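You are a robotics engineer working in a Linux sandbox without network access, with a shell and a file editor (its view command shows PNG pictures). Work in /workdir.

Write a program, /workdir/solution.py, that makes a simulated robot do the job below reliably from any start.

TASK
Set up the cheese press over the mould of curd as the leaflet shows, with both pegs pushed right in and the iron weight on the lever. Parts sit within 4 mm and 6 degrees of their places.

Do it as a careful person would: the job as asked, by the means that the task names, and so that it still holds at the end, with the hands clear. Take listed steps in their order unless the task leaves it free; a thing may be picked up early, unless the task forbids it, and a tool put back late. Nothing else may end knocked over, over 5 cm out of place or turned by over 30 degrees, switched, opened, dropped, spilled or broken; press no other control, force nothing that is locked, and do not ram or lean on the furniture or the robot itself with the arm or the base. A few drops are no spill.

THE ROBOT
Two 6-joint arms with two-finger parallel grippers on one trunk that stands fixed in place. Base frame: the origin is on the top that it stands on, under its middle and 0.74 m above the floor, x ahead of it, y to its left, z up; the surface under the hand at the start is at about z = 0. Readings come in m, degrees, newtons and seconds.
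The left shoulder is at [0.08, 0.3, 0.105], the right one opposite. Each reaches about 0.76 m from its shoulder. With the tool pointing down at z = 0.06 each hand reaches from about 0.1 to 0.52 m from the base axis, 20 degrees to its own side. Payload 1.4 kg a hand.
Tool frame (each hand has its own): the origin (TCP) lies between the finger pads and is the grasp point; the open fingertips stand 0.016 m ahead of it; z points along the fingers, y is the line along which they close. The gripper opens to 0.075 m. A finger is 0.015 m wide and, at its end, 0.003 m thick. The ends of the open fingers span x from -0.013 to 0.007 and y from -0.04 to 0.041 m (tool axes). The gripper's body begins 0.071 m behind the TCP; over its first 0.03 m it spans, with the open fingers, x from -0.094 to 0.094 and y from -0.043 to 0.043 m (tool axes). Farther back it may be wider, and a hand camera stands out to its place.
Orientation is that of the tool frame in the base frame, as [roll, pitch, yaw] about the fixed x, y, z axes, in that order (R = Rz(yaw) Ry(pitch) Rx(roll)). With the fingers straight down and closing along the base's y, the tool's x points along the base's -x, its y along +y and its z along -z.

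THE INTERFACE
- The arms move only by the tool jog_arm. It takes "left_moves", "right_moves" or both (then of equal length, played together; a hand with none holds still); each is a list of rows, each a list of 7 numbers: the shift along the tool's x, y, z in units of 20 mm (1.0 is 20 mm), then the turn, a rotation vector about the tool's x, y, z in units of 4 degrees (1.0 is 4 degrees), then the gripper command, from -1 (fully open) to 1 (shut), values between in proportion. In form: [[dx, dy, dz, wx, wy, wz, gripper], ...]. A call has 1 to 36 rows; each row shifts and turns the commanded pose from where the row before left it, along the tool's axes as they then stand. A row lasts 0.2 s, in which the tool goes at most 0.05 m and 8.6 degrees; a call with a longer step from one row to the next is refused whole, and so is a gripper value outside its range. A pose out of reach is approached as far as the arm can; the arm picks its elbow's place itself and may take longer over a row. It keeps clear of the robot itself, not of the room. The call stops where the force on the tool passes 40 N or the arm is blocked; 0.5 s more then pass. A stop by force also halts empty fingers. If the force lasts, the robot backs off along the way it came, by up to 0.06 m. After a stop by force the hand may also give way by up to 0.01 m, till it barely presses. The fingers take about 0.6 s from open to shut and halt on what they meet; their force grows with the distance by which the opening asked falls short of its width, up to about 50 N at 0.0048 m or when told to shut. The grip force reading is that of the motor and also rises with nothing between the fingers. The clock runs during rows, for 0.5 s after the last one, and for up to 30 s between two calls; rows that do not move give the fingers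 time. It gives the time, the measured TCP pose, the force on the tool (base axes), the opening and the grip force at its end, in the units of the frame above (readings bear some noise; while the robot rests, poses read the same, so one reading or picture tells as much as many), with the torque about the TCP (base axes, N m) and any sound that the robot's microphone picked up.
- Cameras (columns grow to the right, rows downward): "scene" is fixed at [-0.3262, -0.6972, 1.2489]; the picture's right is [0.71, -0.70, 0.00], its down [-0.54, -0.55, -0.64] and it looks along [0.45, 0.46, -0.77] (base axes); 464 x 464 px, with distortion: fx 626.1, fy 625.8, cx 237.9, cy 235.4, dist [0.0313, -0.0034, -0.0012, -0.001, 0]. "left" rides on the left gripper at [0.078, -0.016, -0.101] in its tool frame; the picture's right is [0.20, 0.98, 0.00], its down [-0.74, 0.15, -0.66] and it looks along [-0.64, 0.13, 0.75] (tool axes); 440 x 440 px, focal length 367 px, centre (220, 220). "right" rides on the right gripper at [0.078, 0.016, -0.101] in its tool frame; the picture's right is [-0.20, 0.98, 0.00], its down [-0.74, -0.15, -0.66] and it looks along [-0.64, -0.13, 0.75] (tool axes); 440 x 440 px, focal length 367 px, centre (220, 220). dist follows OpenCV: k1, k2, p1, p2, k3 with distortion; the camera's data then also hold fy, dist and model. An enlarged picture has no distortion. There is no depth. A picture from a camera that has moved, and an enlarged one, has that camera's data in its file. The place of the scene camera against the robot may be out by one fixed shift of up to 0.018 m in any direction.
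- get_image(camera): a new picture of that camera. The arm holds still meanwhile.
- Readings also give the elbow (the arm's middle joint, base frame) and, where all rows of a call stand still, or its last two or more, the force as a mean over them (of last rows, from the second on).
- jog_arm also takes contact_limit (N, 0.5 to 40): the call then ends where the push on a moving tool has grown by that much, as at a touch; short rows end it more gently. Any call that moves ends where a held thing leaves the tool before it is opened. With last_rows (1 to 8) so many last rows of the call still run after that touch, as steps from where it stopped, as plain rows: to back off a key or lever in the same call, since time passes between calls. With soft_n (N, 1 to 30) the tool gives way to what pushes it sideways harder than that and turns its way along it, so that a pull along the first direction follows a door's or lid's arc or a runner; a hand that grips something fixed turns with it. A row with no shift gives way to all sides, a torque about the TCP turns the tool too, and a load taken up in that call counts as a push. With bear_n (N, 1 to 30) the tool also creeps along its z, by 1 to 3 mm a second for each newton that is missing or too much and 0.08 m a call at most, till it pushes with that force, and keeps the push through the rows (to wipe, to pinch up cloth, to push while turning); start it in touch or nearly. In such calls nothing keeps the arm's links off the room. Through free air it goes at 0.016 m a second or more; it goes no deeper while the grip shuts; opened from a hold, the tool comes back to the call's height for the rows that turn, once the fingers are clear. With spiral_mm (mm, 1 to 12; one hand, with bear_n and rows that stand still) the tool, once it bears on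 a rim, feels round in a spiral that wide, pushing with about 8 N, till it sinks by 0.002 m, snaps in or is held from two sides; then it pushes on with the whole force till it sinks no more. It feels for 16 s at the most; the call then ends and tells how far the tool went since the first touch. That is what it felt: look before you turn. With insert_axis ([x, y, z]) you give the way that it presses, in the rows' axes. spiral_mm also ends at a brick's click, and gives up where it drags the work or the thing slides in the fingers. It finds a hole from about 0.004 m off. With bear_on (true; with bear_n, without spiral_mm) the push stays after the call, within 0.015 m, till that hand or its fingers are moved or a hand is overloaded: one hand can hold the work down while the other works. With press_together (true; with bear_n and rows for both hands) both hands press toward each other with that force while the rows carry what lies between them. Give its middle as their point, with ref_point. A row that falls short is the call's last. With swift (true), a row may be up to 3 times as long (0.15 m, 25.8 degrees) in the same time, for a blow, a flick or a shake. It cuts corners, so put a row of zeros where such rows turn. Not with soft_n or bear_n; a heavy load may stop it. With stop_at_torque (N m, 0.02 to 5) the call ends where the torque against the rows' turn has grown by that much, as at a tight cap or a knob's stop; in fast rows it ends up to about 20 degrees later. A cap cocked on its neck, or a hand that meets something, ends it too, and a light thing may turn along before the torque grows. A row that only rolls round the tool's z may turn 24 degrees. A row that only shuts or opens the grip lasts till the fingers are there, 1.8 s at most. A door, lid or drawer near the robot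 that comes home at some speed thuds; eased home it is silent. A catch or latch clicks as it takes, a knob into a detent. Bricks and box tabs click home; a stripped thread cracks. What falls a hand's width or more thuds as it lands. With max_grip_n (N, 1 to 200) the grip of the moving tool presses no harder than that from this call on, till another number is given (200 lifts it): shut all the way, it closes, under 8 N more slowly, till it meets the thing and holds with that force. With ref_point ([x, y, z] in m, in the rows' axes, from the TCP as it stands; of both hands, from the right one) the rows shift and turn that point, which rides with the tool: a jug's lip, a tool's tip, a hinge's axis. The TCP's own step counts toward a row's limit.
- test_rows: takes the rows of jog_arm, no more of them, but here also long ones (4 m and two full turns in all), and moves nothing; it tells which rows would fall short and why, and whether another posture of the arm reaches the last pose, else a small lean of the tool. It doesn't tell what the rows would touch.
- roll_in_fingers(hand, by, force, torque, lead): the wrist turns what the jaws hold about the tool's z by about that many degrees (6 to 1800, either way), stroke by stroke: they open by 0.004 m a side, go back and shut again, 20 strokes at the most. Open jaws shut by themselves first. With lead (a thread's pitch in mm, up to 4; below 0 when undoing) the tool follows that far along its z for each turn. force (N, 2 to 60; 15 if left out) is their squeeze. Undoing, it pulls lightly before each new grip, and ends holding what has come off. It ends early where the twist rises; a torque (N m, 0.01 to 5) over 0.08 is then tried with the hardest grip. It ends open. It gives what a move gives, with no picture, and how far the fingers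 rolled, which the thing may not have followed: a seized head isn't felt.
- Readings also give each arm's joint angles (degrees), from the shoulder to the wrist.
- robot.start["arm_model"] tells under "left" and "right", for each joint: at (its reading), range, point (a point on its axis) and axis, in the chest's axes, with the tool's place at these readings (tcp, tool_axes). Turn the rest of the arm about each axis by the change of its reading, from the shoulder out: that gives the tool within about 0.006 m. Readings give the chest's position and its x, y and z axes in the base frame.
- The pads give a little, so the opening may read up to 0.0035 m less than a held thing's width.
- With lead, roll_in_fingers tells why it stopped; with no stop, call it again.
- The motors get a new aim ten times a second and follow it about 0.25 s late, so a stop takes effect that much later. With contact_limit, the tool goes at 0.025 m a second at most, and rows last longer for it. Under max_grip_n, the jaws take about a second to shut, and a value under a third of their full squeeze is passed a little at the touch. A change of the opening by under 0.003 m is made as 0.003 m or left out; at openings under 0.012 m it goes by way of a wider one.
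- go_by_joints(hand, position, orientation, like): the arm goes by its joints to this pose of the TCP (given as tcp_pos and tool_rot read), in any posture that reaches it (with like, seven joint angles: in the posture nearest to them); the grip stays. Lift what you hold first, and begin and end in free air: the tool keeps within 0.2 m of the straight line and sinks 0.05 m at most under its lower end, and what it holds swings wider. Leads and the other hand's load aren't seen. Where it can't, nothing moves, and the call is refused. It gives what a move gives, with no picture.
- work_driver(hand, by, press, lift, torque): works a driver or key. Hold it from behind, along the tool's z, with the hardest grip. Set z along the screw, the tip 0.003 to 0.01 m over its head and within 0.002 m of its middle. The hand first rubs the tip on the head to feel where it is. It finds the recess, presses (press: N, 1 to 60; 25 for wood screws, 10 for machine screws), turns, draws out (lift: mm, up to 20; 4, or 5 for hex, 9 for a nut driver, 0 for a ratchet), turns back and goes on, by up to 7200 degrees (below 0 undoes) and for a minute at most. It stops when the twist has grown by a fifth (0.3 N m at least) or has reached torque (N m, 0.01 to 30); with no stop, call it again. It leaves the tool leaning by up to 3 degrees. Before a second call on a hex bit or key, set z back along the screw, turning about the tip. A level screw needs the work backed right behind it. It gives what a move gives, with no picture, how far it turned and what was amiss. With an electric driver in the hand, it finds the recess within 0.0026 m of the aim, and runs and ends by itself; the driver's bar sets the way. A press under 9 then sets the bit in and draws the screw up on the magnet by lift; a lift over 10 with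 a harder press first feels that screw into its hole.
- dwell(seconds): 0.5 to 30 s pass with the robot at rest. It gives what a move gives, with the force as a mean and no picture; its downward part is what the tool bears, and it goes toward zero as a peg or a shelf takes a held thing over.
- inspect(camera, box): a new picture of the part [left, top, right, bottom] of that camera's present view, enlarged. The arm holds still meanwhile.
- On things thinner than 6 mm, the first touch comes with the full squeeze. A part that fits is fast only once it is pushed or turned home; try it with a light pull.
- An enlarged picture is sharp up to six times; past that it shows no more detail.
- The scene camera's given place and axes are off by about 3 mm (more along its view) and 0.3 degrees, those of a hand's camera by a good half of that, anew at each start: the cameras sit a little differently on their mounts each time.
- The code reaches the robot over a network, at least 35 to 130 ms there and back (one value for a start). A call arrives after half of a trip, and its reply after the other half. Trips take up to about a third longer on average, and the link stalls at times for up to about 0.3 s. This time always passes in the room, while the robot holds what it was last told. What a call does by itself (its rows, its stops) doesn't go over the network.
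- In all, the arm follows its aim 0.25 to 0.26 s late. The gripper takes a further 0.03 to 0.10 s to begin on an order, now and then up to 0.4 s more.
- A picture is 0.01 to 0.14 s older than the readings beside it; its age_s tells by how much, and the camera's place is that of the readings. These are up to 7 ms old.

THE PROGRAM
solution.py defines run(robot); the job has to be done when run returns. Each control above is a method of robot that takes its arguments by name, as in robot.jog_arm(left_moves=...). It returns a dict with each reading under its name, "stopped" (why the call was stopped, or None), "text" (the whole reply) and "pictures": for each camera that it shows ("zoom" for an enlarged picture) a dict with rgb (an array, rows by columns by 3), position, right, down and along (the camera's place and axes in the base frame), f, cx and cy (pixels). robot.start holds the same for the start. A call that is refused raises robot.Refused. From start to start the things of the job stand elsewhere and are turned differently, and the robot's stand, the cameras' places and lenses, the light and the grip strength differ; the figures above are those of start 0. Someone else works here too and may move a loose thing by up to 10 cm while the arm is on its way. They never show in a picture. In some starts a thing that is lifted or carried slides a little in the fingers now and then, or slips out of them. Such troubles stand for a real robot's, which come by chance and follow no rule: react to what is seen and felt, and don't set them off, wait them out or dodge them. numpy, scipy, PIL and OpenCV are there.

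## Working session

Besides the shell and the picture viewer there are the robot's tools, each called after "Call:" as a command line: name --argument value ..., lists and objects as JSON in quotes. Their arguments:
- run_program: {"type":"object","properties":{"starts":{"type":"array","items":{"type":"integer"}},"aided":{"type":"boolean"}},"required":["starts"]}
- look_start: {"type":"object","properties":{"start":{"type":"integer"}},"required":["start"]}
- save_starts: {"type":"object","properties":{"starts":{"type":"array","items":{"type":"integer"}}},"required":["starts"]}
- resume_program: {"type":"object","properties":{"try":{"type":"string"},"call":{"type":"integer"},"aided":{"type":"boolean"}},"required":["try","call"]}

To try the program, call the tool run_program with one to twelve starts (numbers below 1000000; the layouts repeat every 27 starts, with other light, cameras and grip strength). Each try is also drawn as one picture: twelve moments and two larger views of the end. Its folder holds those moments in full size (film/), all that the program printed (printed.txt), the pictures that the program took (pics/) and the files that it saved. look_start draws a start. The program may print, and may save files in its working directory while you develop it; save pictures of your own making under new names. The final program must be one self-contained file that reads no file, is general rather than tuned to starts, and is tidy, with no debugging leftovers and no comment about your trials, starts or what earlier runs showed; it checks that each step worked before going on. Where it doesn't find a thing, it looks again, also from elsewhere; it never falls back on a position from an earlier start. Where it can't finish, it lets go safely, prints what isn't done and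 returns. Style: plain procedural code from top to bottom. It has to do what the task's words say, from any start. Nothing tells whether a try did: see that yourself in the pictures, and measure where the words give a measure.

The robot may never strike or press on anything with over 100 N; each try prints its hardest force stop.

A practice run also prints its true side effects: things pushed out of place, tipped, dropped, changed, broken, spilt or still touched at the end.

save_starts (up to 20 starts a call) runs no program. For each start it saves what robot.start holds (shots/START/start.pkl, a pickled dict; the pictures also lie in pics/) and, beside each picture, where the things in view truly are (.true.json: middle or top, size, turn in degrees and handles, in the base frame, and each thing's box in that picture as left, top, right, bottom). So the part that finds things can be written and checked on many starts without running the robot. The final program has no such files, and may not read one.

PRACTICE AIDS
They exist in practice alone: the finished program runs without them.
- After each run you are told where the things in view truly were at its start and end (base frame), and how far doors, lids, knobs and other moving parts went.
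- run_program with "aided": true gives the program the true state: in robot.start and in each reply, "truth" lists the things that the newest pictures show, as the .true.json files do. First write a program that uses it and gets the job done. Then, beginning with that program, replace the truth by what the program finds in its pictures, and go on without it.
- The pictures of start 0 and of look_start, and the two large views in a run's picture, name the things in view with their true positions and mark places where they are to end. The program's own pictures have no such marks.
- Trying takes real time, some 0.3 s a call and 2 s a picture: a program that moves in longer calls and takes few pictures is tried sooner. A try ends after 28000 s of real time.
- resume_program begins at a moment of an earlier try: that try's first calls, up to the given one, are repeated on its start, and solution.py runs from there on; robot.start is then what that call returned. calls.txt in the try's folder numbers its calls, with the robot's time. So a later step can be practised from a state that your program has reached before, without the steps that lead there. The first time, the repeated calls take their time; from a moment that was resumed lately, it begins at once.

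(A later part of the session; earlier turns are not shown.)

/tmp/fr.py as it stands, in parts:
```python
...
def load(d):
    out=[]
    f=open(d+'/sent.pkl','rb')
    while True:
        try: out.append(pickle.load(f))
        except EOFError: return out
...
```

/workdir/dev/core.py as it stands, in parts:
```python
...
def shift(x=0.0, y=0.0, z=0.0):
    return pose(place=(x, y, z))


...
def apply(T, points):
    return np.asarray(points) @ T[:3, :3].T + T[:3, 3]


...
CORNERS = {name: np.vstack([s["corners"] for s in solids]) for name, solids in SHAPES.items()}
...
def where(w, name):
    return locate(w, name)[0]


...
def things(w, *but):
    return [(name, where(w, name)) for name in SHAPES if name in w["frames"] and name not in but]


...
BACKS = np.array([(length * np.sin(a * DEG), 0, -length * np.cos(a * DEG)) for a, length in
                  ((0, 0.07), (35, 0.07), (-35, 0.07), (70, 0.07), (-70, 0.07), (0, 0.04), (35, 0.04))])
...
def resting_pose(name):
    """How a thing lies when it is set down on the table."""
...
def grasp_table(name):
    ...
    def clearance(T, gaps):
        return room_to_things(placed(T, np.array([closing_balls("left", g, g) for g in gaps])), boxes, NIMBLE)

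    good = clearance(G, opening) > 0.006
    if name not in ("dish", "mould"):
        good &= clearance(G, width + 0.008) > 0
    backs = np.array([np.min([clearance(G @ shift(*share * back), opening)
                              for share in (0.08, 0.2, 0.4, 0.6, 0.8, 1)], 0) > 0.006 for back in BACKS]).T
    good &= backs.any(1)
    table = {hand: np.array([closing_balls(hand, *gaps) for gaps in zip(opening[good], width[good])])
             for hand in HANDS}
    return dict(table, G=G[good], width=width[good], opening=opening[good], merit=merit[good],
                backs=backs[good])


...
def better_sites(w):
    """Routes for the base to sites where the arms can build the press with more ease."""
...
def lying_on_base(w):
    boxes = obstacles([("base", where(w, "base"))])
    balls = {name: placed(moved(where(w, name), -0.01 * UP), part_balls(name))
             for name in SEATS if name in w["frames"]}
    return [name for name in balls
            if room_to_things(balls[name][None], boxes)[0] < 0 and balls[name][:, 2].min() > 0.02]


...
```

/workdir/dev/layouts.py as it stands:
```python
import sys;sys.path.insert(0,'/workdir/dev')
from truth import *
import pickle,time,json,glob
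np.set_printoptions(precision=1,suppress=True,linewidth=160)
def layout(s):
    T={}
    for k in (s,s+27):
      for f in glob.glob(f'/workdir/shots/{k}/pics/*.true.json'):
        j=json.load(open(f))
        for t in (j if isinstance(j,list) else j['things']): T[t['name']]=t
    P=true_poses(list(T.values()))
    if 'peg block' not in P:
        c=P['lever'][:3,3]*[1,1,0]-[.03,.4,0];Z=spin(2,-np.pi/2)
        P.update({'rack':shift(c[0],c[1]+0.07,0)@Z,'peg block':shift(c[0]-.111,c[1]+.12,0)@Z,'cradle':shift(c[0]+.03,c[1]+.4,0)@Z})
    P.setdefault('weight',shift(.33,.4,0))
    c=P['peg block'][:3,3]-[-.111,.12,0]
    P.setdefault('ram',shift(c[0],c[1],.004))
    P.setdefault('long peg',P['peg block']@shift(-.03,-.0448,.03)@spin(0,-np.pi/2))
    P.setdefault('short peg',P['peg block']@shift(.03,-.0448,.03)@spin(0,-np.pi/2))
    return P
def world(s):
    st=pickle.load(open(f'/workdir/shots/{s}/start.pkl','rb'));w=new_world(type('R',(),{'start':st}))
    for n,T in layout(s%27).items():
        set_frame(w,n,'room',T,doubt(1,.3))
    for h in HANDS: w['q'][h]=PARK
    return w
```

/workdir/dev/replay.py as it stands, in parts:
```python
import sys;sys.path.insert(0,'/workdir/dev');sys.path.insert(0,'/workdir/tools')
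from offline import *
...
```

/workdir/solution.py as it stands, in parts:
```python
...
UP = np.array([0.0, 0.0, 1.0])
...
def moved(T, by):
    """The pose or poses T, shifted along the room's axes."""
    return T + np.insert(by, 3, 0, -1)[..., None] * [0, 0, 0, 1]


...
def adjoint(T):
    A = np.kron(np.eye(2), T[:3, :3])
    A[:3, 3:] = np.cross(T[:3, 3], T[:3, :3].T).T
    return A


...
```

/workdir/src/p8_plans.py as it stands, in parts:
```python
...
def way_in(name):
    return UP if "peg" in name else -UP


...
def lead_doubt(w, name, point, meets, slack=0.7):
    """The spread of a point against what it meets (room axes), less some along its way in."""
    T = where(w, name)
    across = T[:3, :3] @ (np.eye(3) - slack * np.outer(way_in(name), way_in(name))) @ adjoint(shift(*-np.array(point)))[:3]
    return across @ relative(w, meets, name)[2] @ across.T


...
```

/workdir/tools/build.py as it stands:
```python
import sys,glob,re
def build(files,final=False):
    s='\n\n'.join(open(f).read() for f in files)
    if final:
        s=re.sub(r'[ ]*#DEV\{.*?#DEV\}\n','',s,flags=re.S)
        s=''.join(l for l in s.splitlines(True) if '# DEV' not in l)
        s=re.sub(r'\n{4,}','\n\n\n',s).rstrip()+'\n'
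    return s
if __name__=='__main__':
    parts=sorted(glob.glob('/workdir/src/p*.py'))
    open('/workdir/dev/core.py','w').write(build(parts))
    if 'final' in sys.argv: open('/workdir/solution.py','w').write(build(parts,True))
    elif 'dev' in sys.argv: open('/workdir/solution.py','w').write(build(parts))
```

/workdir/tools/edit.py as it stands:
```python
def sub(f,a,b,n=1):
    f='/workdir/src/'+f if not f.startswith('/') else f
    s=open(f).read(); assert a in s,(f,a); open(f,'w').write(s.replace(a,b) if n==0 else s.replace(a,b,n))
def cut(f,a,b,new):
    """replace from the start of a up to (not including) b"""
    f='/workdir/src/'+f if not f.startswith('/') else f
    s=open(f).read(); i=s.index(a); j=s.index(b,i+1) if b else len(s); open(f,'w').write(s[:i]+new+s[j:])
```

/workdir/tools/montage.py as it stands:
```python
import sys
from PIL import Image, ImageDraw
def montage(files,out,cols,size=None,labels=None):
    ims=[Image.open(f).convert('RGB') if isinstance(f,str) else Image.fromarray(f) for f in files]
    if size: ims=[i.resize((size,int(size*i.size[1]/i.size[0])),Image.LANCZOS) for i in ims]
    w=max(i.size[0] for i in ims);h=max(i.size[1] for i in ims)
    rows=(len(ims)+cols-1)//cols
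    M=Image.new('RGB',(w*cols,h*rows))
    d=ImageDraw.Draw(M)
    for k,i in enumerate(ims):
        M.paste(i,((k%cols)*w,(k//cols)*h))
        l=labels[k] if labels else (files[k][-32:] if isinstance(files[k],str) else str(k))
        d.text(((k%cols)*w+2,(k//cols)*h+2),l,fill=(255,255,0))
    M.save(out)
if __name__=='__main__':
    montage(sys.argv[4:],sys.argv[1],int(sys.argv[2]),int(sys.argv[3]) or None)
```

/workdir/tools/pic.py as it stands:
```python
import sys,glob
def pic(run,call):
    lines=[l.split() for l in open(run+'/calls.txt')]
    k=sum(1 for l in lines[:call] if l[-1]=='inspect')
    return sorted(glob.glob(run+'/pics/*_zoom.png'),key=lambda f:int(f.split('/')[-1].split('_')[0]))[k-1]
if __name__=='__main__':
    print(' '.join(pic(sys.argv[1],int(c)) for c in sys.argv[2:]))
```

View /workdir/v/a.png

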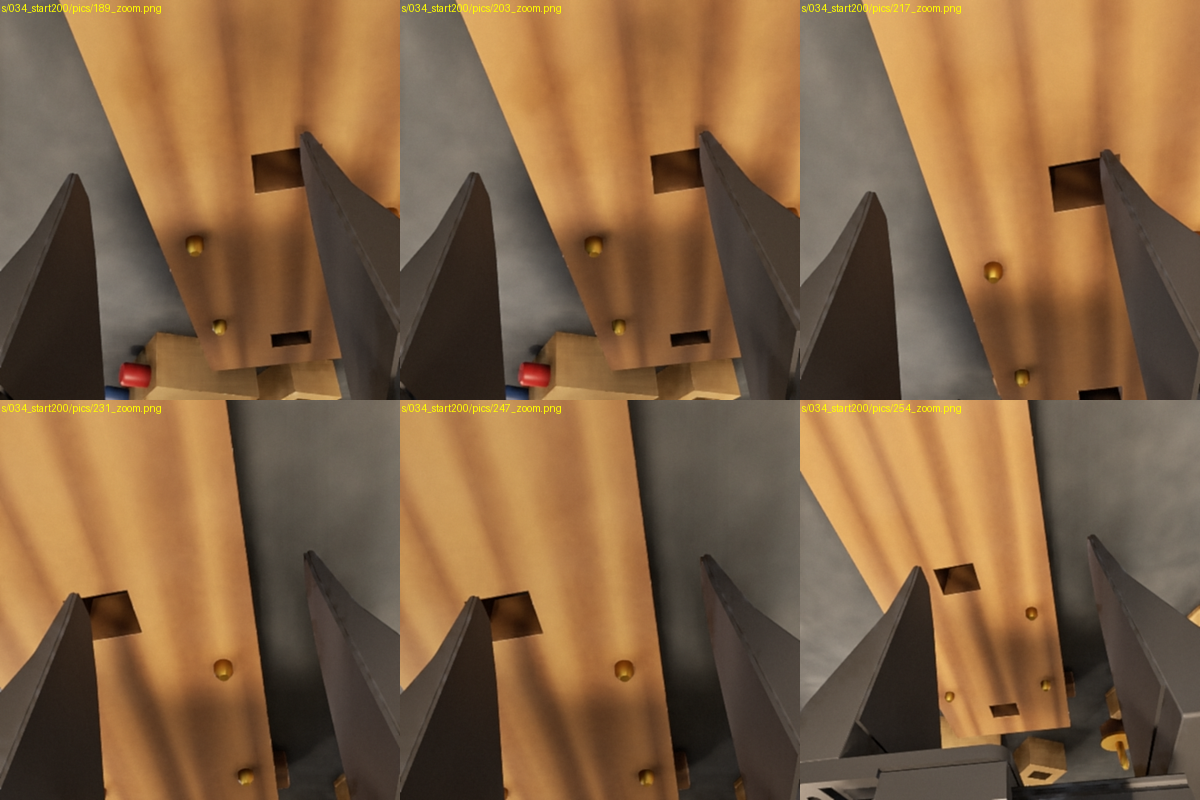

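```bash
cd /workdir && export OMP_NUM_THREADS=1 OPENBLAS_NUM_THREADS=1 && python3 - <<'E'
import sys; sys.path.insert(0,'/workdir/tools')
from edit import sub,cut
sub('p7_grasps.py','''    good &= backs.any(1)
''','''    if name == "base":  # one finger goes down into the middle mortise
        backs &= BACKS[:, 0] == 0
    good &= backs.any(1)
''')
E
python3 tools/build.py dev
cat > /tmp/t2.py <<'E'
import sys;sys.path.insert(0,'/workdir/dev')
from layouts import *
import core
for s in map(int,sys.argv[1:]):
    w=world(s);ys=np.concatenate([apply(T,CORNERS[n])[:,1] for n,T in things(w)]);w['span']=(ys.min(),ys.max())
    for n in lying_on_base(w): w['frames'][n]=('room',shift(0.2,-0.5 if where(w,'base')[1,3]>0 else 0.45,0)@resting_pose(n))
    L=[]
    core.note=lambda w,*a:L.append(a)
    t=time.time();R=better_sites(w)
    S=[a for a in L if a[0]=='SITE']
    print(s,'here %.0f'%S[0][3],S[0][4].round(0).astype(int),'|',('%.0f'%R[0]['cost'],np.round(R[0]['costs']).astype(int),R[0]['pick']['hand'],int(R[0]['pick']['back']),int(R[0]['back']),'%.2f'%R[0]['value'],len(R)) if R else ('none', '%.0f'%S[1][3] if len(S)>1 else 'NO ROUTES'),'%.0fs'%(time.time()-t),flush=True)
E
(python3 /tmp/t2.py 11 7 24 0 1 2 3 4 5 6 8 9 10 12 > /tmp/o1.txt 2>&1 & python3 /tmp/t2.py 13 14 15 16 17 18 19 20 21 22 23 25 26 > /tmp/o2.txt 2>&1; wait); cat /tmp/o1.txt /tmp/o2.txt | sed 's/array//g; s/  */ /g'
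```

```text
Still running in the background as job /tmp/bash_jobs.1000/46f66c23832c (pid 18500).
```

```bash
cd /workdir; cat /tmp/bash_jobs.1000/46f66c23832c/rc; cat /tmp/o1.txt /tmp/o2.txt | sed 's/array//g; s/  */ /g'
```

```text
0
11 here 54 [26 4 2 4 7 2 3 2 2 2] | ('37', ([5, 4, 2, 4, 5, 2, 2, 2, 2, 2]), 'right', 0, 0, '1.00', 4) 179s
7 here 79 [26 4 26 4 8 2 4 2 2 2] | ('64', ([ 6, 4, 26, 4, 5, 2, 4, 2, 2, 2]), 'right', 0, 0, '1.00', 4) 155s
24 here 74 [26 4 2 4 26 2 2 3 3 2] | ('37', ([3, 4, 2, 4, 5, 2, 2, 2, 2, 2]), 'right', 5, 0, '0.56', 4) 153s
0 here 61 [ 6 4 3 5 7 26 4 3 2 2] | ('none', '62') 133s
1 here 42 [17 4 2 4 2 3 4 2 2 2] | ('33', ([2, 4, 2, 4, 2, 3, 2, 2, 2, 2]), 'left', 0, 0, '1.00', 4) 160s
2 here 28 [2 4 2 4 5 2 3 2 2 2] | ('none', '35') 126s
3 here 55 [26 3 3 4 5 6 2 2 2 2] | ('39', ([3, 4, 2, 4, 5, 6, 2, 2, 2, 2]), 'right', 0, 0, '1.00', 4) 198s
4 here 36 [10 4 3 4 5 2 2 2 2 2] | ('none', '39') 93s
5 here 33 [6 4 3 4 5 3 2 2 2 2] | ('none', '39') 121s
6 here 61 [26 5 3 5 7 3 3 3 2 2] | ('35', ([3, 4, 2, 4, 5, 2, 2, 2, 2, 2]), 'right', 0, 0, '1.00', 4) 259s
8 here 53 [26 4 3 4 5 2 2 2 2 2] | ('none', '60') 212s
9 here 57 [26 4 4 5 6 4 2 2 2 2] | ('40', ([4, 4, 2, 5, 6, 4, 3, 2, 2, 2]), 'right', 0, 0, '1.00', 4) 116s
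10 here 53 [26 4 3 4 5 2 2 2 2 2] | ('38', ([5, 4, 2, 4, 5, 2, 2, 2, 2, 2]), 'right', 0, 0, '1.00', 4) 198s
12 here 51 [26 4 3 4 3 2 2 3 2 2] | ('33', ([3, 2, 2, 4, 3, 2, 2, 3, 2, 2]), 'left', 0, 0, '1.00', 4) 91s
13 here 41 [17 4 2 4 2 2 3 2 2 2] | ('36', ([2, 4, 3, 5, 2, 4, 2, 2, 2, 2]), 'left', 0, 0, '1.00', 3) 84s
14 here 29 [2 4 3 4 6 2 2 2 2 2] | ('none', '36') 48s
15 here 30 [2 4 2 4 5 3 2 3 2 2] | ('none', '36') 131s
16 here 51 [26 4 2 4 3 2 3 3 2 2] | ('34', ([3, 2, 2, 4, 3, 2, 3, 3, 2, 2]), 'left', 0, 0, '1.00', 4) 76s
17 here 31 [7 4 2 4 3 2 4 2 2 2] | ('none', '38') 40s
18 here 34 [6 4 3 4 6 4 2 2 2 2] | ('none', '41') 180s
19 here 32 [6 3 3 4 5 2 2 3 2 2] | ('none', '35') 225s
20 here 31 [5 4 3 4 5 2 2 2 2 2] | ('none', '37') 250s
21 here 41 [ 8 4 2 4 12 2 4 2 2 2] | ('38', ([6, 4, 2, 4, 4, 2, 2, 2, 2, 2]), 'left', 0, 0, '0.93', 4) 197s
22 here 32 [7 4 2 5 2 2 3 3 2 2] | ('none', '36') 117s
23 here 31 [2 4 3 4 6 3 2 2 2 2] | ('none', '37') 204s
25 here 56 [ 5 4 3 4 5 3 2 26 2 2] | ('none', '64') 82s
26 here 32 [5 4 3 4 5 3 2 2 2 2] | ('none', '37') 131s
```

```bash
cd /workdir; ls runs/034_start201/pics/*_zoom.png | sort -t/ -k4 -n | tail -8 > /tmp/l.txt; python3 tools/montage.py v/a.png 3 400 $(ls runs/034_start201/film/11_*.png) $(cat /tmp/l.txt); python3 tools/build.py final; awk 'length>120{print FNR": "$0}' solution.py
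```

```text
724:     by_direction = np.linalg.solve(due @ marks["normal"] + 15 * np.eye(2), due * match @ marks["normal"] + 9 * np.eye(2))
1757:     across = T[:3, :3] @ (np.eye(3) - slack * np.outer(way_in(name), way_in(name))) @ adjoint(shift(*-np.array(point)))[:3]
1881:         way = np.array([moved(tools @ shift(z=-0.016), tip) for tip in (start + 0.04 * UP, start, (start + end) / 2, end)])
```

View /workdir/v/a.png

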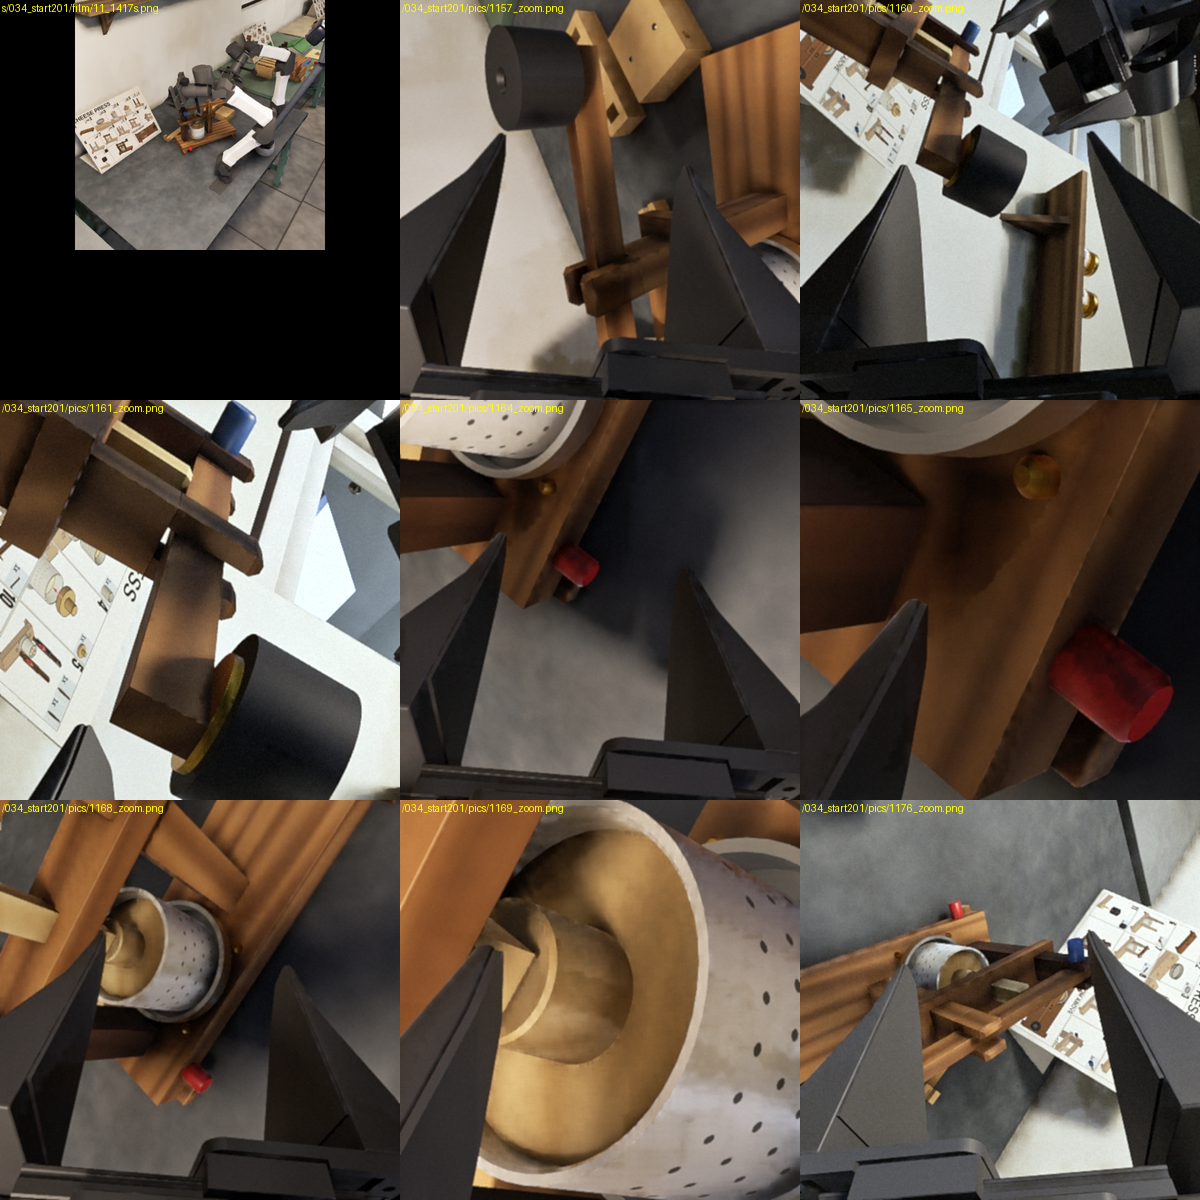

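```bash
cd /workdir && export OMP_NUM_THREADS=1 OPENBLAS_NUM_THREADS=1 && python3 - <<'E'
import sys; sys.path.insert(0,'/workdir/tools')
from edit import sub,cut
sub('p4_fitting.py' if 'by_direction = np.linalg.solve(due' in open('src/p4_fitting.py').read() else 'p5_belief.py','''    by_direction = np.linalg.solve(due @ marks["normal"] + 15 * np.eye(2), due * match @ marks["normal"] + 9 * np.eye(2))
''','''    by_direction = np.linalg.solve(due @ marks["normal"] + 15 * np.eye(2),
                                   due * match @ marks["normal"] + 9 * np.eye(2))
''')
sub('p8_plans.py','''    T = where(w, name)
    across = T[:3, :3] @ (np.eye(3) - slack * np.outer(way_in(name), way_in(name))) @ adjoint(shift(*-np.array(point)))[:3]
''','''    counted = np.eye(3) - slack * np.outer(way_in(name), way_in(name))
    across = where(w, name)[:3, :3] @ counted @ adjoint(shift(*-np.array(point)))[:3]
''')
sub('p8_plans.py','''        way = np.array([moved(tools @ shift(z=-0.016), tip) for tip in (start + 0.04 * UP, start, (start + end) / 2, end)])
''','''        tips = start + 0.04 * UP, start, (start + end) / 2, end
        way = np.array([moved(tools @ shift(z=-0.016), tip) for tip in tips])
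''')
E
python3 tools/build.py final; python3 tools/lint.py solution.py; diff bak/final_A.py solution.py; mkdir -p bak/src_1320 && cp src/*.py bak/src_1320/ && cp solution.py bak/final_B.py; python3 -c "import solution"
```

```text
undefined send refusal
undefined run trouble
unused: ['run']
724c724,725
<     by_direction = np.linalg.solve(due @ marks["normal"] + 15 * np.eye(2), due * match @ marks["normal"] + 9 * np.eye(2))
---
>     by_direction = np.linalg.solve(due @ marks["normal"] + 15 * np.eye(2),
>                                    due * match @ marks["normal"] + 9 * np.eye(2))
1420a1422,1423
>     if name == "base":  # one finger goes down into the middle mortise
>         backs &= BACKS[:, 0] == 0
1754,1755c1757,1758
<     T = where(w, name)
<     across = T[:3, :3] @ (np.eye(3) - slack * np.outer(way_in(name), way_in(name))) @ adjoint(shift(*-np.array(point)))[:3]
---
>     counted = np.eye(3) - slack * np.outer(way_in(name), way_in(name))
>     across = where(w, name)[:3, :3] @ counted @ adjoint(shift(*-np.array(point)))[:3]
1879c1882,1883
<         way = np.array([moved(tools @ shift(z=-0.016), tip) for tip in (start + 0.04 * UP, start, (start + end) / 2, end)])
---
>         tips = start + 0.04 * UP, start, (start + end) / 2, end
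>         way = np.array([moved(tools @ shift(z=-0.016), tip) for tip in tips])
```

Call:
run_program --starts '[227,206,207,208,209,210]' --aided false

```text
start 227: the program ran to its end; ended at 2128 s after 1393 calls; force stops 0; side effects: none; picture: runs/035_start227/film.png
truly, at the start (base frame, m): cheese press base middle [0.282, -0.163, 0.027], turned 123.0 degrees; whey dish middle [0.249, 0.126, 0.009], turned -6.0 degrees; cheese mould middle [0.418, 0.093, 0.036], turned 151.0 degrees; round follower middle [0.315, 0.288, 0.019], turned 64.0 degrees; drilled post middle [0.645, -0.305, 0.119], turned 21.0 degrees; plain post middle [0.562, -0.535, 0.119], turned 75.0 degrees; guide rail middle [0.282, -0.573, 0.008], turned 160.0 degrees; square ram middle [0.458, -0.55, 0.047], turned -90.0 degrees; press lever middle [0.488, -0.15, 0.038], turned -90.0 degrees; iron weight middle [0.475, 0.237, 0.017], turned 13.0 degrees; long peg middle [0.332, -0.4, 0.03], turned -90.0 degrees; short peg middle [0.311, -0.46, 0.031], turned -90.0 degrees; leaflet middle [0.661, 0.169, 0.133], turned -86.0 degrees
truly, at the end (base frame, m): cheese press base middle [0.239, -0.088, 0.027], turned 170.0 degrees; whey dish middle [0.295, -0.097, 0.055], turned -61.0 degrees; cheese mould middle [0.293, -0.098, 0.086], turned 133.0 degrees; round follower middle [0.293, -0.098, 0.117], turned -8.0 degrees; drilled post middle [0.367, -0.111, 0.136], turned -10.0 degrees; plain post middle [0.22, -0.085, 0.136], turned 171.0 degrees; guide rail middle [0.442, -0.05, 0.021], turned 80.0 degrees; square ram middle [0.458, -0.55, 0.047], turned -90.0 degrees; press lever middle [0.488, -0.149, 0.038], turned -90.0 degrees; iron weight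 middle [0.475, 0.237, 0.017], turned 13.0 degrees; long peg middle [0.372, -0.085, 0.031], turned 170.0 degrees; short peg middle [0.311, -0.46, 0.031], turned -90.0 degrees
Not done: rail, ram, lever, short peg, weight

start 206: the program ran to its end; ended at 1230 s after 1020 calls; force stops 0; side effects: none; picture: runs/035_start206/film.png
truly, at the start (base frame, m): cheese press base middle [0.277, 0.104, 0.027], turned -1.0 degrees; whey dish middle [0.317, 0.318, 0.009], turned 38.0 degrees; cheese mould middle [0.456, 0.525, 0.036], turned 162.0 degrees; round follower middle [0.226, 0.476, 0.019], turned -90.0 degrees; drilled post middle [0.179, 0.002, 0.119], turned -83.0 degrees; plain post middle [0.175, -0.131, 0.119], turned -20.0 degrees; guide rail middle [0.273, -0.343, 0.008], turned -40.0 degrees; square ram middle [0.458, -0.25, 0.047], turned -90.0 degrees; press lever middle [0.488, 0.15, 0.038], turned -90.0 degrees; iron weight middle [0.334, 0.607, 0.017], turned -113.0 degrees; long peg middle [0.332, -0.1, 0.03], turned -90.0 degrees; short peg middle [0.311, -0.16, 0.031], turned -90.0 degrees; leaflet middle [0.645, 0.377, 0.133], turned -84.0 degrees
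truly, at the end (base frame, m): cheese press base middle [0.277, 0.104, 0.027], turned -1.0 degrees; whey dish middle [0.222, 0.106, 0.055], turned 25.0 degrees; cheese mould middle [0.223, 0.105, 0.086], turned 58.0 degrees; round follower middle [0.223, 0.105, 0.117], turned -179.0 degrees; drilled post middle [0.148, 0.107, 0.137], turned -1.0 degrees; plain post middle [0.298, 0.104, 0.136], turned -1.0 degrees; guide rail middle [0.223, 0.105, 0.174], turned 178.0 degrees; square ram middle [0.223, 0.105, 0.179], turned -2.0 degrees; press lever middle [0.28, 0.104, 0.239], turned -1.0 degrees; iron weight middle [0.419, 0.101, 0.257], turned -116.0 degrees; long peg middle [0.147, 0.081, 0.031], turned -1.0 degrees; short peg middle [0.149, 0.101, 0.234], turned -1.0 degrees; leaflet middle [0.645, 0.377, 0.133], turned -84.0 degrees
The press is set up.

start 207: the program ran to its end; ended at 1729 s after 1302 calls; force stops 0; side effects: none; picture: runs/035_start207/film.png
truly, at the start (base frame, m): cheese press base middle [0.372, -0.057, 0.027], turned -92.0 degrees; whey dish middle [0.162, -0.013, 0.009], turned -31.0 degrees; cheese mould middle [0.321, 0.2, 0.036], turned -39.0 degrees; round follower middle [0.175, 0.22, 0.019], turned -4.0 degrees; drilled post middle [0.634, -0.323, 0.119], turned 4.0 degrees; plain post middle [0.656, -0.228, 0.119], turned -65.0 degrees; guide rail middle [0.249, -0.554, 0.008], turned -168.0 degrees; square ram middle [0.458, -0.45, 0.047], turned -90.0 degrees; press lever middle [0.488, -0.05, 0.038], turned -90.0 degrees; iron weight middle [0.331, 0.419, 0.017], turned -176.0 degrees; long peg middle [0.332, -0.3, 0.03], turned -90.0 degrees; short peg middle [0.311, -0.36, 0.031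], turned -90.0 degrees; leaflet middle [0.664, 0.238, 0.133], turned -88.0 degrees
truly, at the end (base frame, m): cheese press base middle [0.372, -0.057, 0.027], turned -92.0 degrees; whey dish middle [0.374, -0.002, 0.055], turned 34.0 degrees; cheese mould middle [0.374, -0.002, 0.086], turned -72.0 degrees; round follower middle [0.374, -0.003, 0.117], turned -93.0 degrees; drilled post middle [0.377, 0.072, 0.137], turned 88.0 degrees; plain post middle [0.372, -0.077, 0.136], turned -92.0 degrees; guide rail middle [0.375, -0.003, 0.174], turned -92.0 degrees; square ram middle [0.375, -0.004, 0.179], turned -92.0 degrees; press lever middle [0.373, -0.062, 0.239], turned -92.0 degrees; iron weight middle [0.367, -0.201, 0.257], turned 149.0 degrees; long peg middle [0.351, 0.074, 0.031], turned -92.0 degrees; short peg middle [0.371, 0.07, 0.234], turned 88.0 degrees
The press is set up.

start 208: the program ran to its end; ended at 1746 s after 1250 calls; force stops 0; side effects: none; picture: runs/035_start208/film.png
truly, at the start (base frame, m): cheese press base middle [0.368, 0.041, 0.027], turned -92.0 degrees; whey dish middle [0.095, 0.137, 0.009], turned -164.0 degrees; cheese mould middle [0.42, 0.318, 0.036], turned -133.0 degrees; round follower middle [0.453, 0.465, 0.019], turned 19.0 degrees; drilled post middle [0.478, -0.427, 0.119], turned 123.0 degrees; plain post middle [0.613, -0.022, 0.119], turned -115.0 degrees; guide rail middle [0.267, -0.376, 0.008], turned -41.0 degrees; square ram middle [0.458, -0.35, 0.047], turned -90.0 degrees; press lever middle [0.488, 0.05, 0.038], turned -90.0 degrees; iron weight middle [0.318, 0.403, 0.017], turned -97.0 degrees; long peg middle [0.332, -0.2, 0.03], turned -90.0 degrees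; short peg middle [0.311, -0.26, 0.031], turned -90.0 degrees; leaflet middle [0.651, 0.374, 0.133], turned -88.0 degrees
truly, at the end (base frame, m): cheese press base middle [0.368, 0.041, 0.027], turned -92.0 degrees; whey dish middle [0.371, 0.097, 0.055], turned 3.0 degrees; cheese mould middle [0.369, 0.097, 0.086], turned 179.0 degrees; round follower middle [0.37, 0.097, 0.117], turned -45.0 degrees; drilled post middle [0.373, 0.171, 0.137], turned -92.0 degrees; plain post middle [0.367, 0.021, 0.136], turned -92.0 degrees; guide rail middle [0.37, 0.095, 0.174], turned -92.0 degrees; square ram middle [0.37, 0.095, 0.179], turned -92.0 degrees; press lever middle [0.368, 0.038, 0.239], turned -92.0 degrees; iron weight middle [0.364, -0.101, 0.257], turned -52.0 degrees; long peg middle [0.346, 0.172, 0.031], turned -91.0 degrees; short peg middle [0.367, 0.17, 0.234], turned -92.0 degrees
The press is set up.

start 209: the program ran to its end; ended at 1960 s after 1564 calls; force stops 0; side effects: none; picture: runs/035_start209/film.png
truly, at the start (base frame, m): cheese press base middle [0.351, -0.038, 0.027], turned -89.0 degrees; whey dish middle [0.085, 0.131, 0.009], turned 63.0 degrees; cheese mould middle [0.442, 0.222, 0.036], turned 150.0 degrees; round follower middle [0.245, 0.241, 0.019], turned -90.0 degrees; drilled post middle [0.401, -0.561, 0.119], turned -56.0 degrees; plain post middle [0.543, -0.265, 0.119], turned -162.0 degrees; guide rail middle [0.223, -0.505, 0.008], turned 80.0 degrees; square ram middle [0.458, -0.45, 0.047], turned -90.0 degrees; press lever middle [0.488, -0.05, 0.038], turned -90.0 degrees; iron weight middle [0.492, 0.329, 0.017], turned 68.0 degrees; long peg middle [0.332, -0.3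, 0.03], turned -90.0 degrees; short peg middle [0.311, -0.36, 0.031], turned -90.0 degrees; leaflet middle [0.646, 0.203, 0.133], turned -91.0 degrees
truly, at the end (base frame, m): cheese press base middle [0.351, -0.038, 0.027], turned -89.0 degrees; whey dish middle [0.35, 0.018, 0.055], turned -76.0 degrees; cheese mould middle [0.349, 0.016, 0.086], turned 128.0 degrees; round follower middle [0.35, 0.016, 0.117], turned -151.0 degrees; drilled post middle [0.348, 0.091, 0.137], turned 91.0 degrees; plain post middle [0.352, -0.059, 0.136], turned -89.0 degrees; guide rail middle [0.35, 0.016, 0.174], turned 91.0 degrees; square ram middle [0.35, 0.016, 0.179], turned -89.0 degrees; press lever middle [0.352, -0.042, 0.239], turned -89.0 degrees; iron weight middle [0.355, -0.181, 0.257], turned -54.0 degrees; long peg middle [0.322, 0.091, 0.031], turned -89.0 degrees; short peg middle [0.341, 0.09, 0.234], turned 91.0 degrees
The press is set up.

start 210: the program ran to its end; ended at 1730 s after 1277 calls; force stops 0; side effects: none; picture: runs/035_start210/film.png
truly, at the start (base frame, m): cheese press base middle [0.317, -0.071, 0.027], turned 87.0 degrees; whey dish middle [0.206, 0.261, 0.009], turned 171.0 degrees; cheese mould middle [0.448, 0.195, 0.036], turned -45.0 degrees; round follower middle [0.344, 0.423, 0.019], turned 156.0 degrees; drilled post middle [0.171, -0.467, 0.119], turned -13.0 degrees; plain post middle [0.125, -0.2, 0.119], turned -175.0 degrees; guide rail middle [0.314, -0.55, 0.008], turned -163.0 degrees; square ram middle [0.458, -0.45, 0.047], turned -90.0 degrees; press lever middle [0.556, -0.159, 0.026], turned 83.0 degrees; iron weight middle [0.434, 0.307, 0.017], turned 158.0 degrees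; long peg middle [0.332, -0.3, 0.03], turned -90.0 degrees; short peg middle [0.311, -0.36, 0.031], turned -90.0 degrees; leaflet middle [0.641, 0.238, 0.133], turned -94.0 degrees
truly, at the end (base frame, m): cheese press base middle [0.263, 0.009, 0.027], turned 179.0 degrees; whey dish middle [0.318, 0.008, 0.055], turned -51.0 degrees; cheese mould middle [0.317, 0.007, 0.086], turned -80.0 degrees; round follower middle [0.317, 0.007, 0.117], turned 86.0 degrees; drilled post middle [0.393, 0.006, 0.137], turned 178.0 degrees; plain post middle [0.243, 0.009, 0.136], turned 179.0 degrees; guide rail middle [0.318, 0.008, 0.174], turned -1.0 degrees; square ram middle [0.317, 0.008, 0.179], turned -1.0 degrees; press lever middle [0.26, 0.009, 0.239], turned 179.0 degrees; iron weight middle [0.121, 0.011, 0.257], turned 84.0 degrees; long peg middle [0.394, 0.033, 0.031], turned 179.0 degrees; short peg middle [0.392, 0.013, 0.234], turned 179.0 degrees
The press is set up.
```

```bash
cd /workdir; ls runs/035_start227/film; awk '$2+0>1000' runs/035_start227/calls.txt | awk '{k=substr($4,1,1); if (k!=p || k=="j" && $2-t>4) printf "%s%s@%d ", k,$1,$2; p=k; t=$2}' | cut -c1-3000
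```

```text
00_0s.png
01_55s.png
02_106s.png
03_188s.png
04_336s.png
05_520s.png
06_713s.png
07_935s.png
08_1163s.png
09_1450s.png
10_1789s.png
11_2128s.png
i783@1002 t785@1027 j786@1033 t787@1034 j788@1042 i790@1044 t792@1045 j793@1049 i794@1049 j797@1054 t798@1054 j799@1060 i800@1060 t812@1077 j813@1082 i814@1083 t843@1129 j844@1131 i845@1131 t870@1181 j871@1187 t872@1187 j873@1193 i874@1193 t876@1194 j877@1198 i878@1198 t880@1199 j881@1206 t882@1206 j883@1212 i884@1212 t886@1214 j887@1216 i888@1216 j890@1221 t891@1222 j892@1228 t893@1228 j894@1234 i895@1234 t918@1259 j919@1267 i921@1270 t923@1272 j924@1279 i926@1281 t928@1302 j929@1310 t931@1313 j932@1318 i933@1318 j934@1320 t946@1333 j947@1338 t948@1338 j949@1344 i950@1344 t952@1345 j953@1352 i955@1354 t957@1355 j958@1361 t959@1362 j960@1368 i961@1368 t963@1369 j964@1372 i965@1372 t978@1386 j979@1392 t980@1393 j981@1398 i982@1398 t984@1399 j985@1403 i986@1404 t998@1420 j999@1428 j1000@1436 j1001@1440 i1002@1440 t1004@1441 j1005@1443 i1006@1443 t1008@1444 j1009@1450 t1010@1451 j1011@1456 i1012@1456 j1014@1461 t1015@1461 j1016@1466 i1017@1466 t1030@1482 j1031@1487 i1032@1487 t1034@1488 j1035@1490 i1036@1490 t1038@1491 j1039@1496 t1040@1496 j1041@1502 i1042@1502 t1044@1503 j1045@1506 i1046@1506 t1048@1508 j1049@1515 t1050@1515 j1051@1521 i1052@1521 t1072@1542 j1073@1548 t1074@1548 j1075@1554 i1076@1554 t1105@1602 j1106@1608 t1107@1609 j1108@1617 i1109@1617 j1111@1622 t1112@1623 j1113@1630 i1114@1630 t1134@1656 j1135@1658 i1136@1658 t1171@1698 j1172@1703 t1173@1703 j1174@1710 i1175@1710 t1201@1741 j1202@1748 t1203@1748 j1204@1756 j1205@1763 i1206@1764 t1208@1765 j1209@1767 i1210@1767 t1212@1768 j1213@1775 t1214@1776 j1215@1783 i1216@1783 t1218@1784 j1219@1788 i1220@1788 j1222@1793 t1223@1795 j1224@1802 i1226@1806 t1253@1856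 j1254@1863 t1255@1863 j1256@1867 i1257@1867 j1259@1872 t1260@1873 j1261@1876 i1262@1876 t1265@1878 j1266@1884 t1267@1884 j1268@1889 i1269@1889 t1296@1940 j1297@1948 i1299@1950 t1301@1952 j1302@1954 i1303@1954 j1305@1959 t1306@1959 j1307@1966 i1308@1966 t1332@1994 j1333@1996 i1334@1996 t1360@2031 j1361@2037 i1362@2037 t1363@2038 j1364@2044 i1365@2044 t1376@2080 j1377@2088 i1379@2089 t1381@2090 j1382@2098 j1383@2106 i1385@2109 t1387@2109 j1388@2115 t1389@2116 j1390@2121 t1391@2122 j1392@2127 i1393@2127 
```

View /workdir/runs/035_start227/film.png

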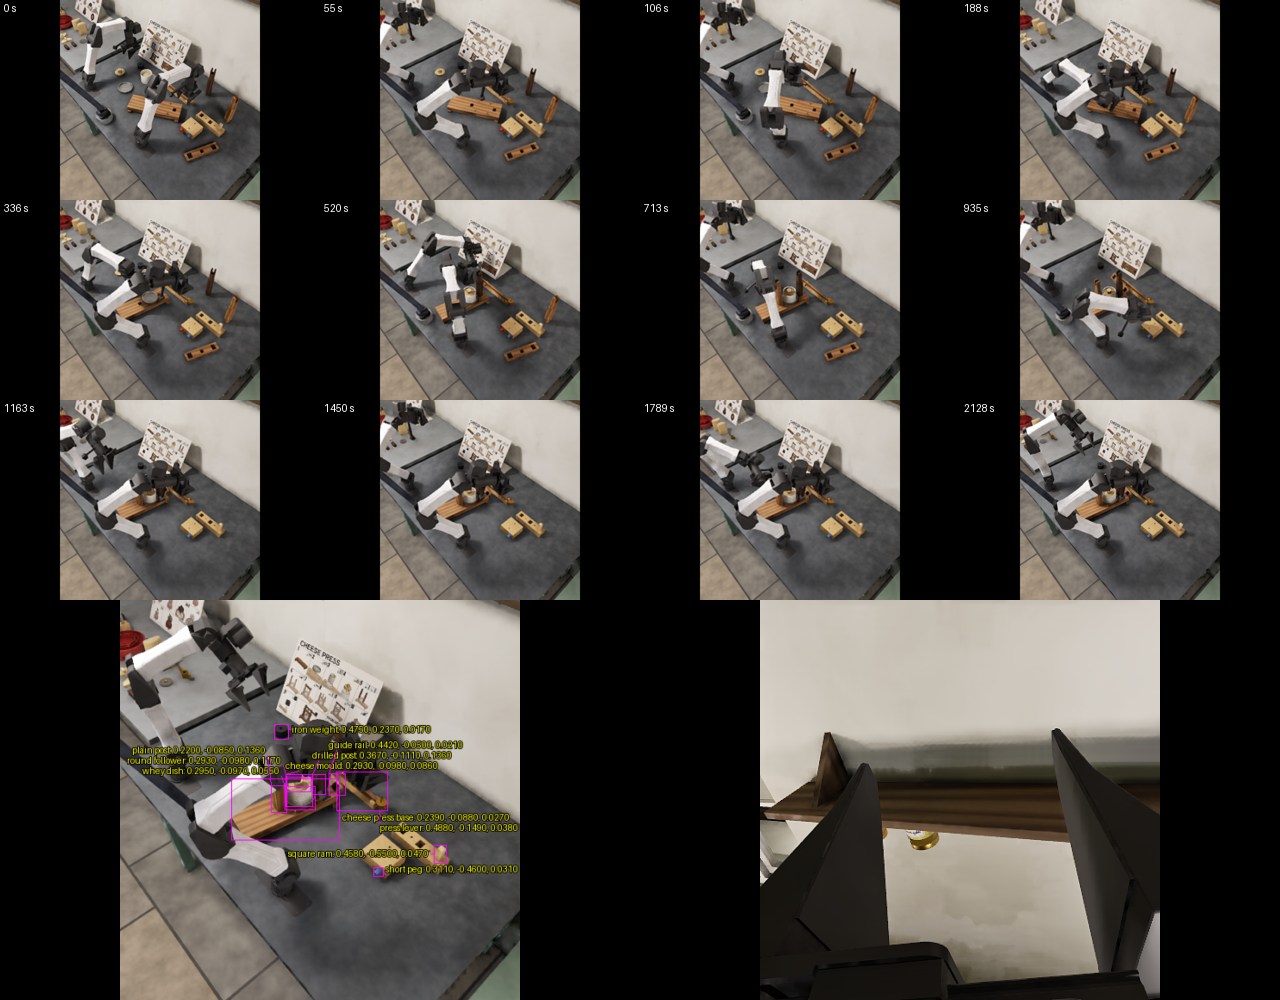

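```bash
cd /workdir && awk '$2+0>925 && $2+0<1062' runs/035_start227/calls.txt | awk '{k=substr($4,1,1); printf "%s%s@%d ", k,$1,$2}' | cut -c1-1200; python3 - <<'E'
import sys,json,glob,numpy as np
sys.path.insert(0,'/workdir/tools')
from pic import pic
from montage import montage
run='runs/035_start227'
lines=[l.split() for l in open(run+'/calls.txt')]
out=[]
for l in lines:
    if l[-1]=='inspect' and float(l[1])>1040:
        f=pic(run,int(l[0]));j=json.load(open(f[:-3]+'json'))
        p=np.array([.442,-.05,.021])-j['position'];z=p@j['along']
        if z<=0: continue
        u=j['f']*(p@j['right'])/z+j['cx'];v=j['f']*(p@j['down'])/z+j['cy']
        if 120<u<330 and 120<v<330 and z<0.8: out.append((l[0],f,j['f']/z))
print(len(out),[o[0] for o in out])
sel=out[::max(1,len(out)//12)][:12]
montage([o[1] for o in sel],'v/a.png',4,300,[o[0] for o in sel])
E
```

```text
t749@925 j750@930 t751@930 j752@935 i753@935 i754@935 t755@937 j756@943 i757@943 i758@943 t759@944 j760@949 t761@950 j762@957 i763@957 i764@957 t765@958 j766@960 i767@960 i768@960 i769@961 i770@961 i771@962 i772@963 i773@965 i774@965 i775@967 i776@969 i777@971 i778@972 i779@975 i780@977 i781@979 i782@989 i783@1002 i784@1018 t785@1027 j786@1033 t787@1034 j788@1042 j789@1044 i790@1044 i791@1044 t792@1045 j793@1049 i794@1049 i795@1049 i796@1049 j797@1054 t798@1054 j799@1060 i800@1060 i801@1060 i802@1061 i803@1061 
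95 ['821', '822', '827', '829', '830', '832', '851', '852', '857', '859', '860', '865', '900', '903', '905', '907', '908', '910', '911', '913', '914', '917', '921', '922', '926', '927', '950', '951', '955', '956', '961', '962', '965', '966', '1002', '1003', '1006', '1007', '1013', '1032', '1033', '1036', '1037', '1055', '1062', '1078', '1088', '1090', '1092', '1094', '1098', '1104', '1117', '1125', '1139', '1140', '1144', '1156', '1157', '1161', '1181', '1188', '1190', '1191', '1193', '1195', '1197', '1198', '1207', '1210', '1236', '1237', '1238', '1239', '1245', '1274', '1280', '1282', '1283', '1284', '1286', '1287', '1288', '1290', '1291', '1294', '1314', '1315', '1328', '1340', '1347', '1350', '1358', '1379', '1393']
```

View /workdir/v/a.png

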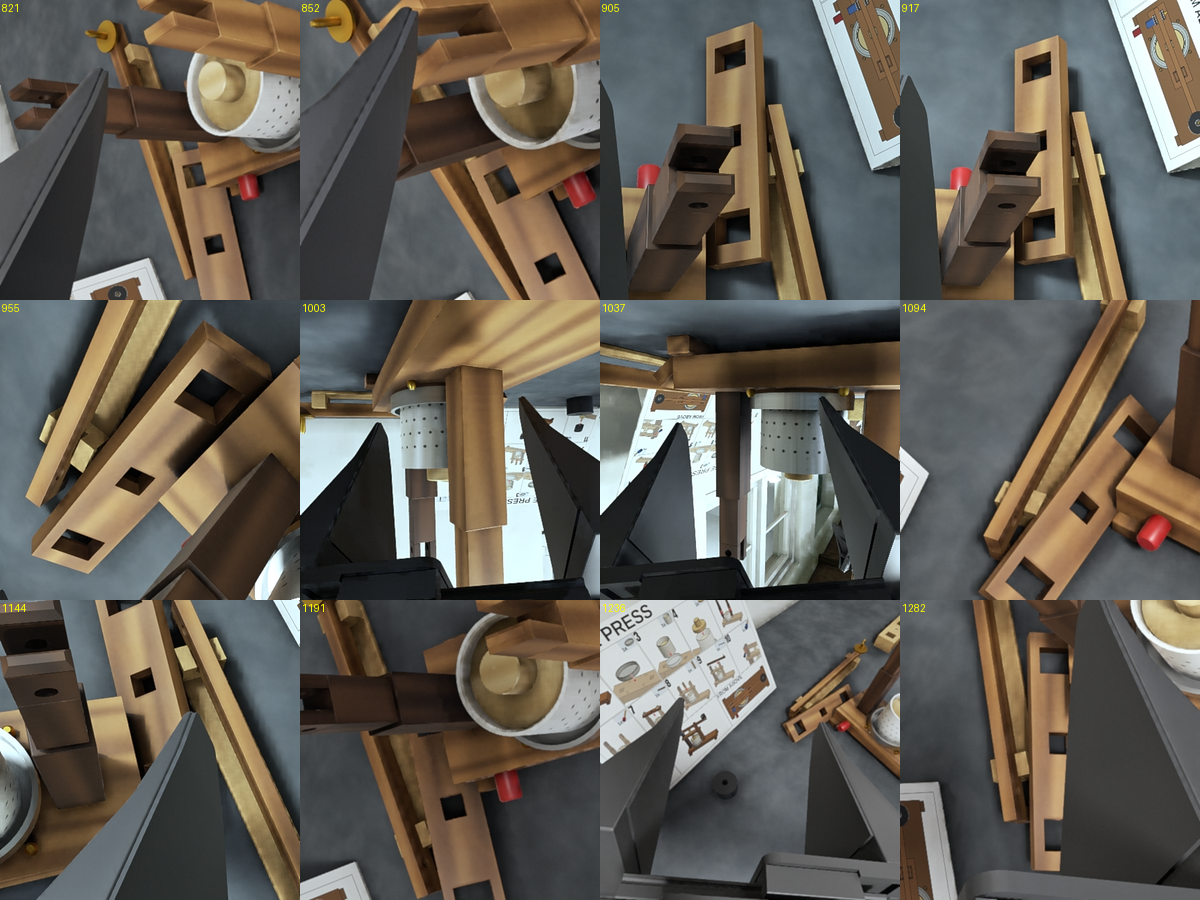

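```bash
cd /workdir && awk '$2+0>800 && $2+0<931' runs/035_start227/calls.txt | awk '{k=substr($4,1,1); printf "%s%s@%d ", k,$1,$2}' | cut -c1-1200; echo; python3 tools/montage.py v/a.png 4 250 $(python3 tools/pic.py runs/035_start227 $(awk '$2+0>800 && $2+0<931 && $NF=="inspect"{print $1}' runs/035_start227/calls.txt | head -16)); sed -n '/^def lose_aim/,/^def eased/p;/^def park/,/^def around/p' src/p6_motion.py; sed -n '/^def stand_at/,/^def /p;/^def wobble/,/^def /p' src/p5_belief.py
```

```text
j653@801 j654@802 j655@803 j656@803 j657@804 j658@805 j659@806 j660@808 j661@809 j662@810 j663@811 j664@812 j665@813 j666@814 j667@816 j668@817 j669@818 j670@819 j671@820 j672@821 j673@823 j674@826 i675@826 i676@826 i677@826 i678@827 t679@830 j680@835 t681@836 j682@840 i683@840 i684@840 j685@842 i686@842 j687@843 j688@844 j689@845 j690@846 j691@847 j692@847 j693@848 j694@850 j695@851 j696@852 j697@854 j698@855 i699@855 i700@855 t701@856 j702@864 j703@867 i704@867 i705@867 t706@868 j707@875 i708@875 i709@875 j710@877 i711@877 j712@879 j713@879 j714@880 j715@881 j716@882 j717@883 j718@884 j719@884 j720@885 j721@887 j722@888 j723@890 j724@893 j725@894 i726@894 t727@895 j728@900 t729@900 j730@903 j731@904 j732@906 j733@908 i734@908 i735@909 i736@909 i737@909 i738@910 i739@910 i740@911 i741@912 i742@913 i743@914 i744@915 i745@916 i746@919 i747@921 i748@923 t749@925 j750@930 t751@930 

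def lose_aim(w, hand):
    """After a stop, or at a joint's end, the robot aims at where it is."""
    if w["held"][hand] and not holds(w, hand):
        w["load"][hand] = (0.0, np.zeros(3))
    w["bias"][hand] = np.zeros(6)
    w["aim"][hand] = aim_for(w, hand, w["q"][hand])


def eased(length, speed):
def park(w, hand):
    return abs(w["q"][hand] - PARK).max() < 0.05 or travel(w, hand, PARK)


def set_opening(w, hand, opening):
    """Chooses the fingers' opening for the next moves; a hand that has no room for it leaves its place first."""
    changed = dict(w, opening={**w["opening"], hand: opening})
    before, after = (room(space_for(state, hand), w["q"][hand][None])[0] for state in (w, changed))
    if after < min(before - 0.002, 0.012):
        park(w, hand)
    w["opening"][hand] = opening


def make_way(w, hand):
    """Parks the other arm, unless it holds something."""
    if not w["held"][OTHER[hand]]:
        park(w, OTHER[hand])


def rise(w, hand):
    """Lifts a hand straight up from among the things, tilting it no more than its wrist needs."""
    start = tool_pose(hand, w["q"][hand])
    axis = unit(np.cross(start[:3, 3] - shoulder(hand), UP))
    T = np.tile(start, (70, 1, 1))
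    T[:, :3, :3] = Rotation.from_rotvec(np.outer(np.arange(len(T)) * DEG, axis)).as_matrix() @ start[:3, :3]
    way = []
    for height in eased(0.25, 0.07) * max(TALLEST + 0.08 - start[2, 3], 0):
        q = joints_for(hand, moved(T, height * UP))
        way += list(q[joint_room(q) > DEG][:1])
    free = room(space_for(w, hand), np.array([w["q"][hand]] + way))
    way = way[:np.argmax(np.r_[free[1:] < min(free[0] - 0.002, 0.01), True])]
    return bool(way) and send(w, hand, way)


def around(point, reach):
def wobble(w, name, size):
    """The spread of a thing that may have slid by about size mm, in the fingers or as it stands."""
    parent, T = w["frames"][name]
    if size == FAR:
        return wobble(w, name, 2) + doubt(FAR * np.eye(3)[np.ptp(CORNERS[name], axis=0).argmax()], 0)
    if parent in HANDS:
        about, spread = adjoint(inverse(T)), doubt((1, 0.15, 1), (0.3, 1.2, 0.3))
    elif parent == "room" or name in UPRIGHT:
        about, spread = adjoint(pose(where(w, name)[:3, :3].T)), doubt((1, 1, 0.1), (0.05, 0.05, 0.5))
    elif "peg" in name:
        about, spread = np.eye(6), doubt((0.1, 0.1, 1), (0.2, 0.2, 0))
    else:
        about, spread = np.eye(6), doubt((0.2, 0.2, 0.07), 0.15) if "post" in name else doubt(0.7, 0.5)
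    return size ** 2 * about @ spread @ about.T


def stand_at(w, name, T, size):
def stand_at(w, name, T, size):
    """Notes that a thing stands at T, give or take size mm."""
    set_frame(w, name, "room", T, doubt(0.5, 0.15))
    loosen(w, name, wobble(w, name, size))


def measure(w, view, name, slides=()):
```

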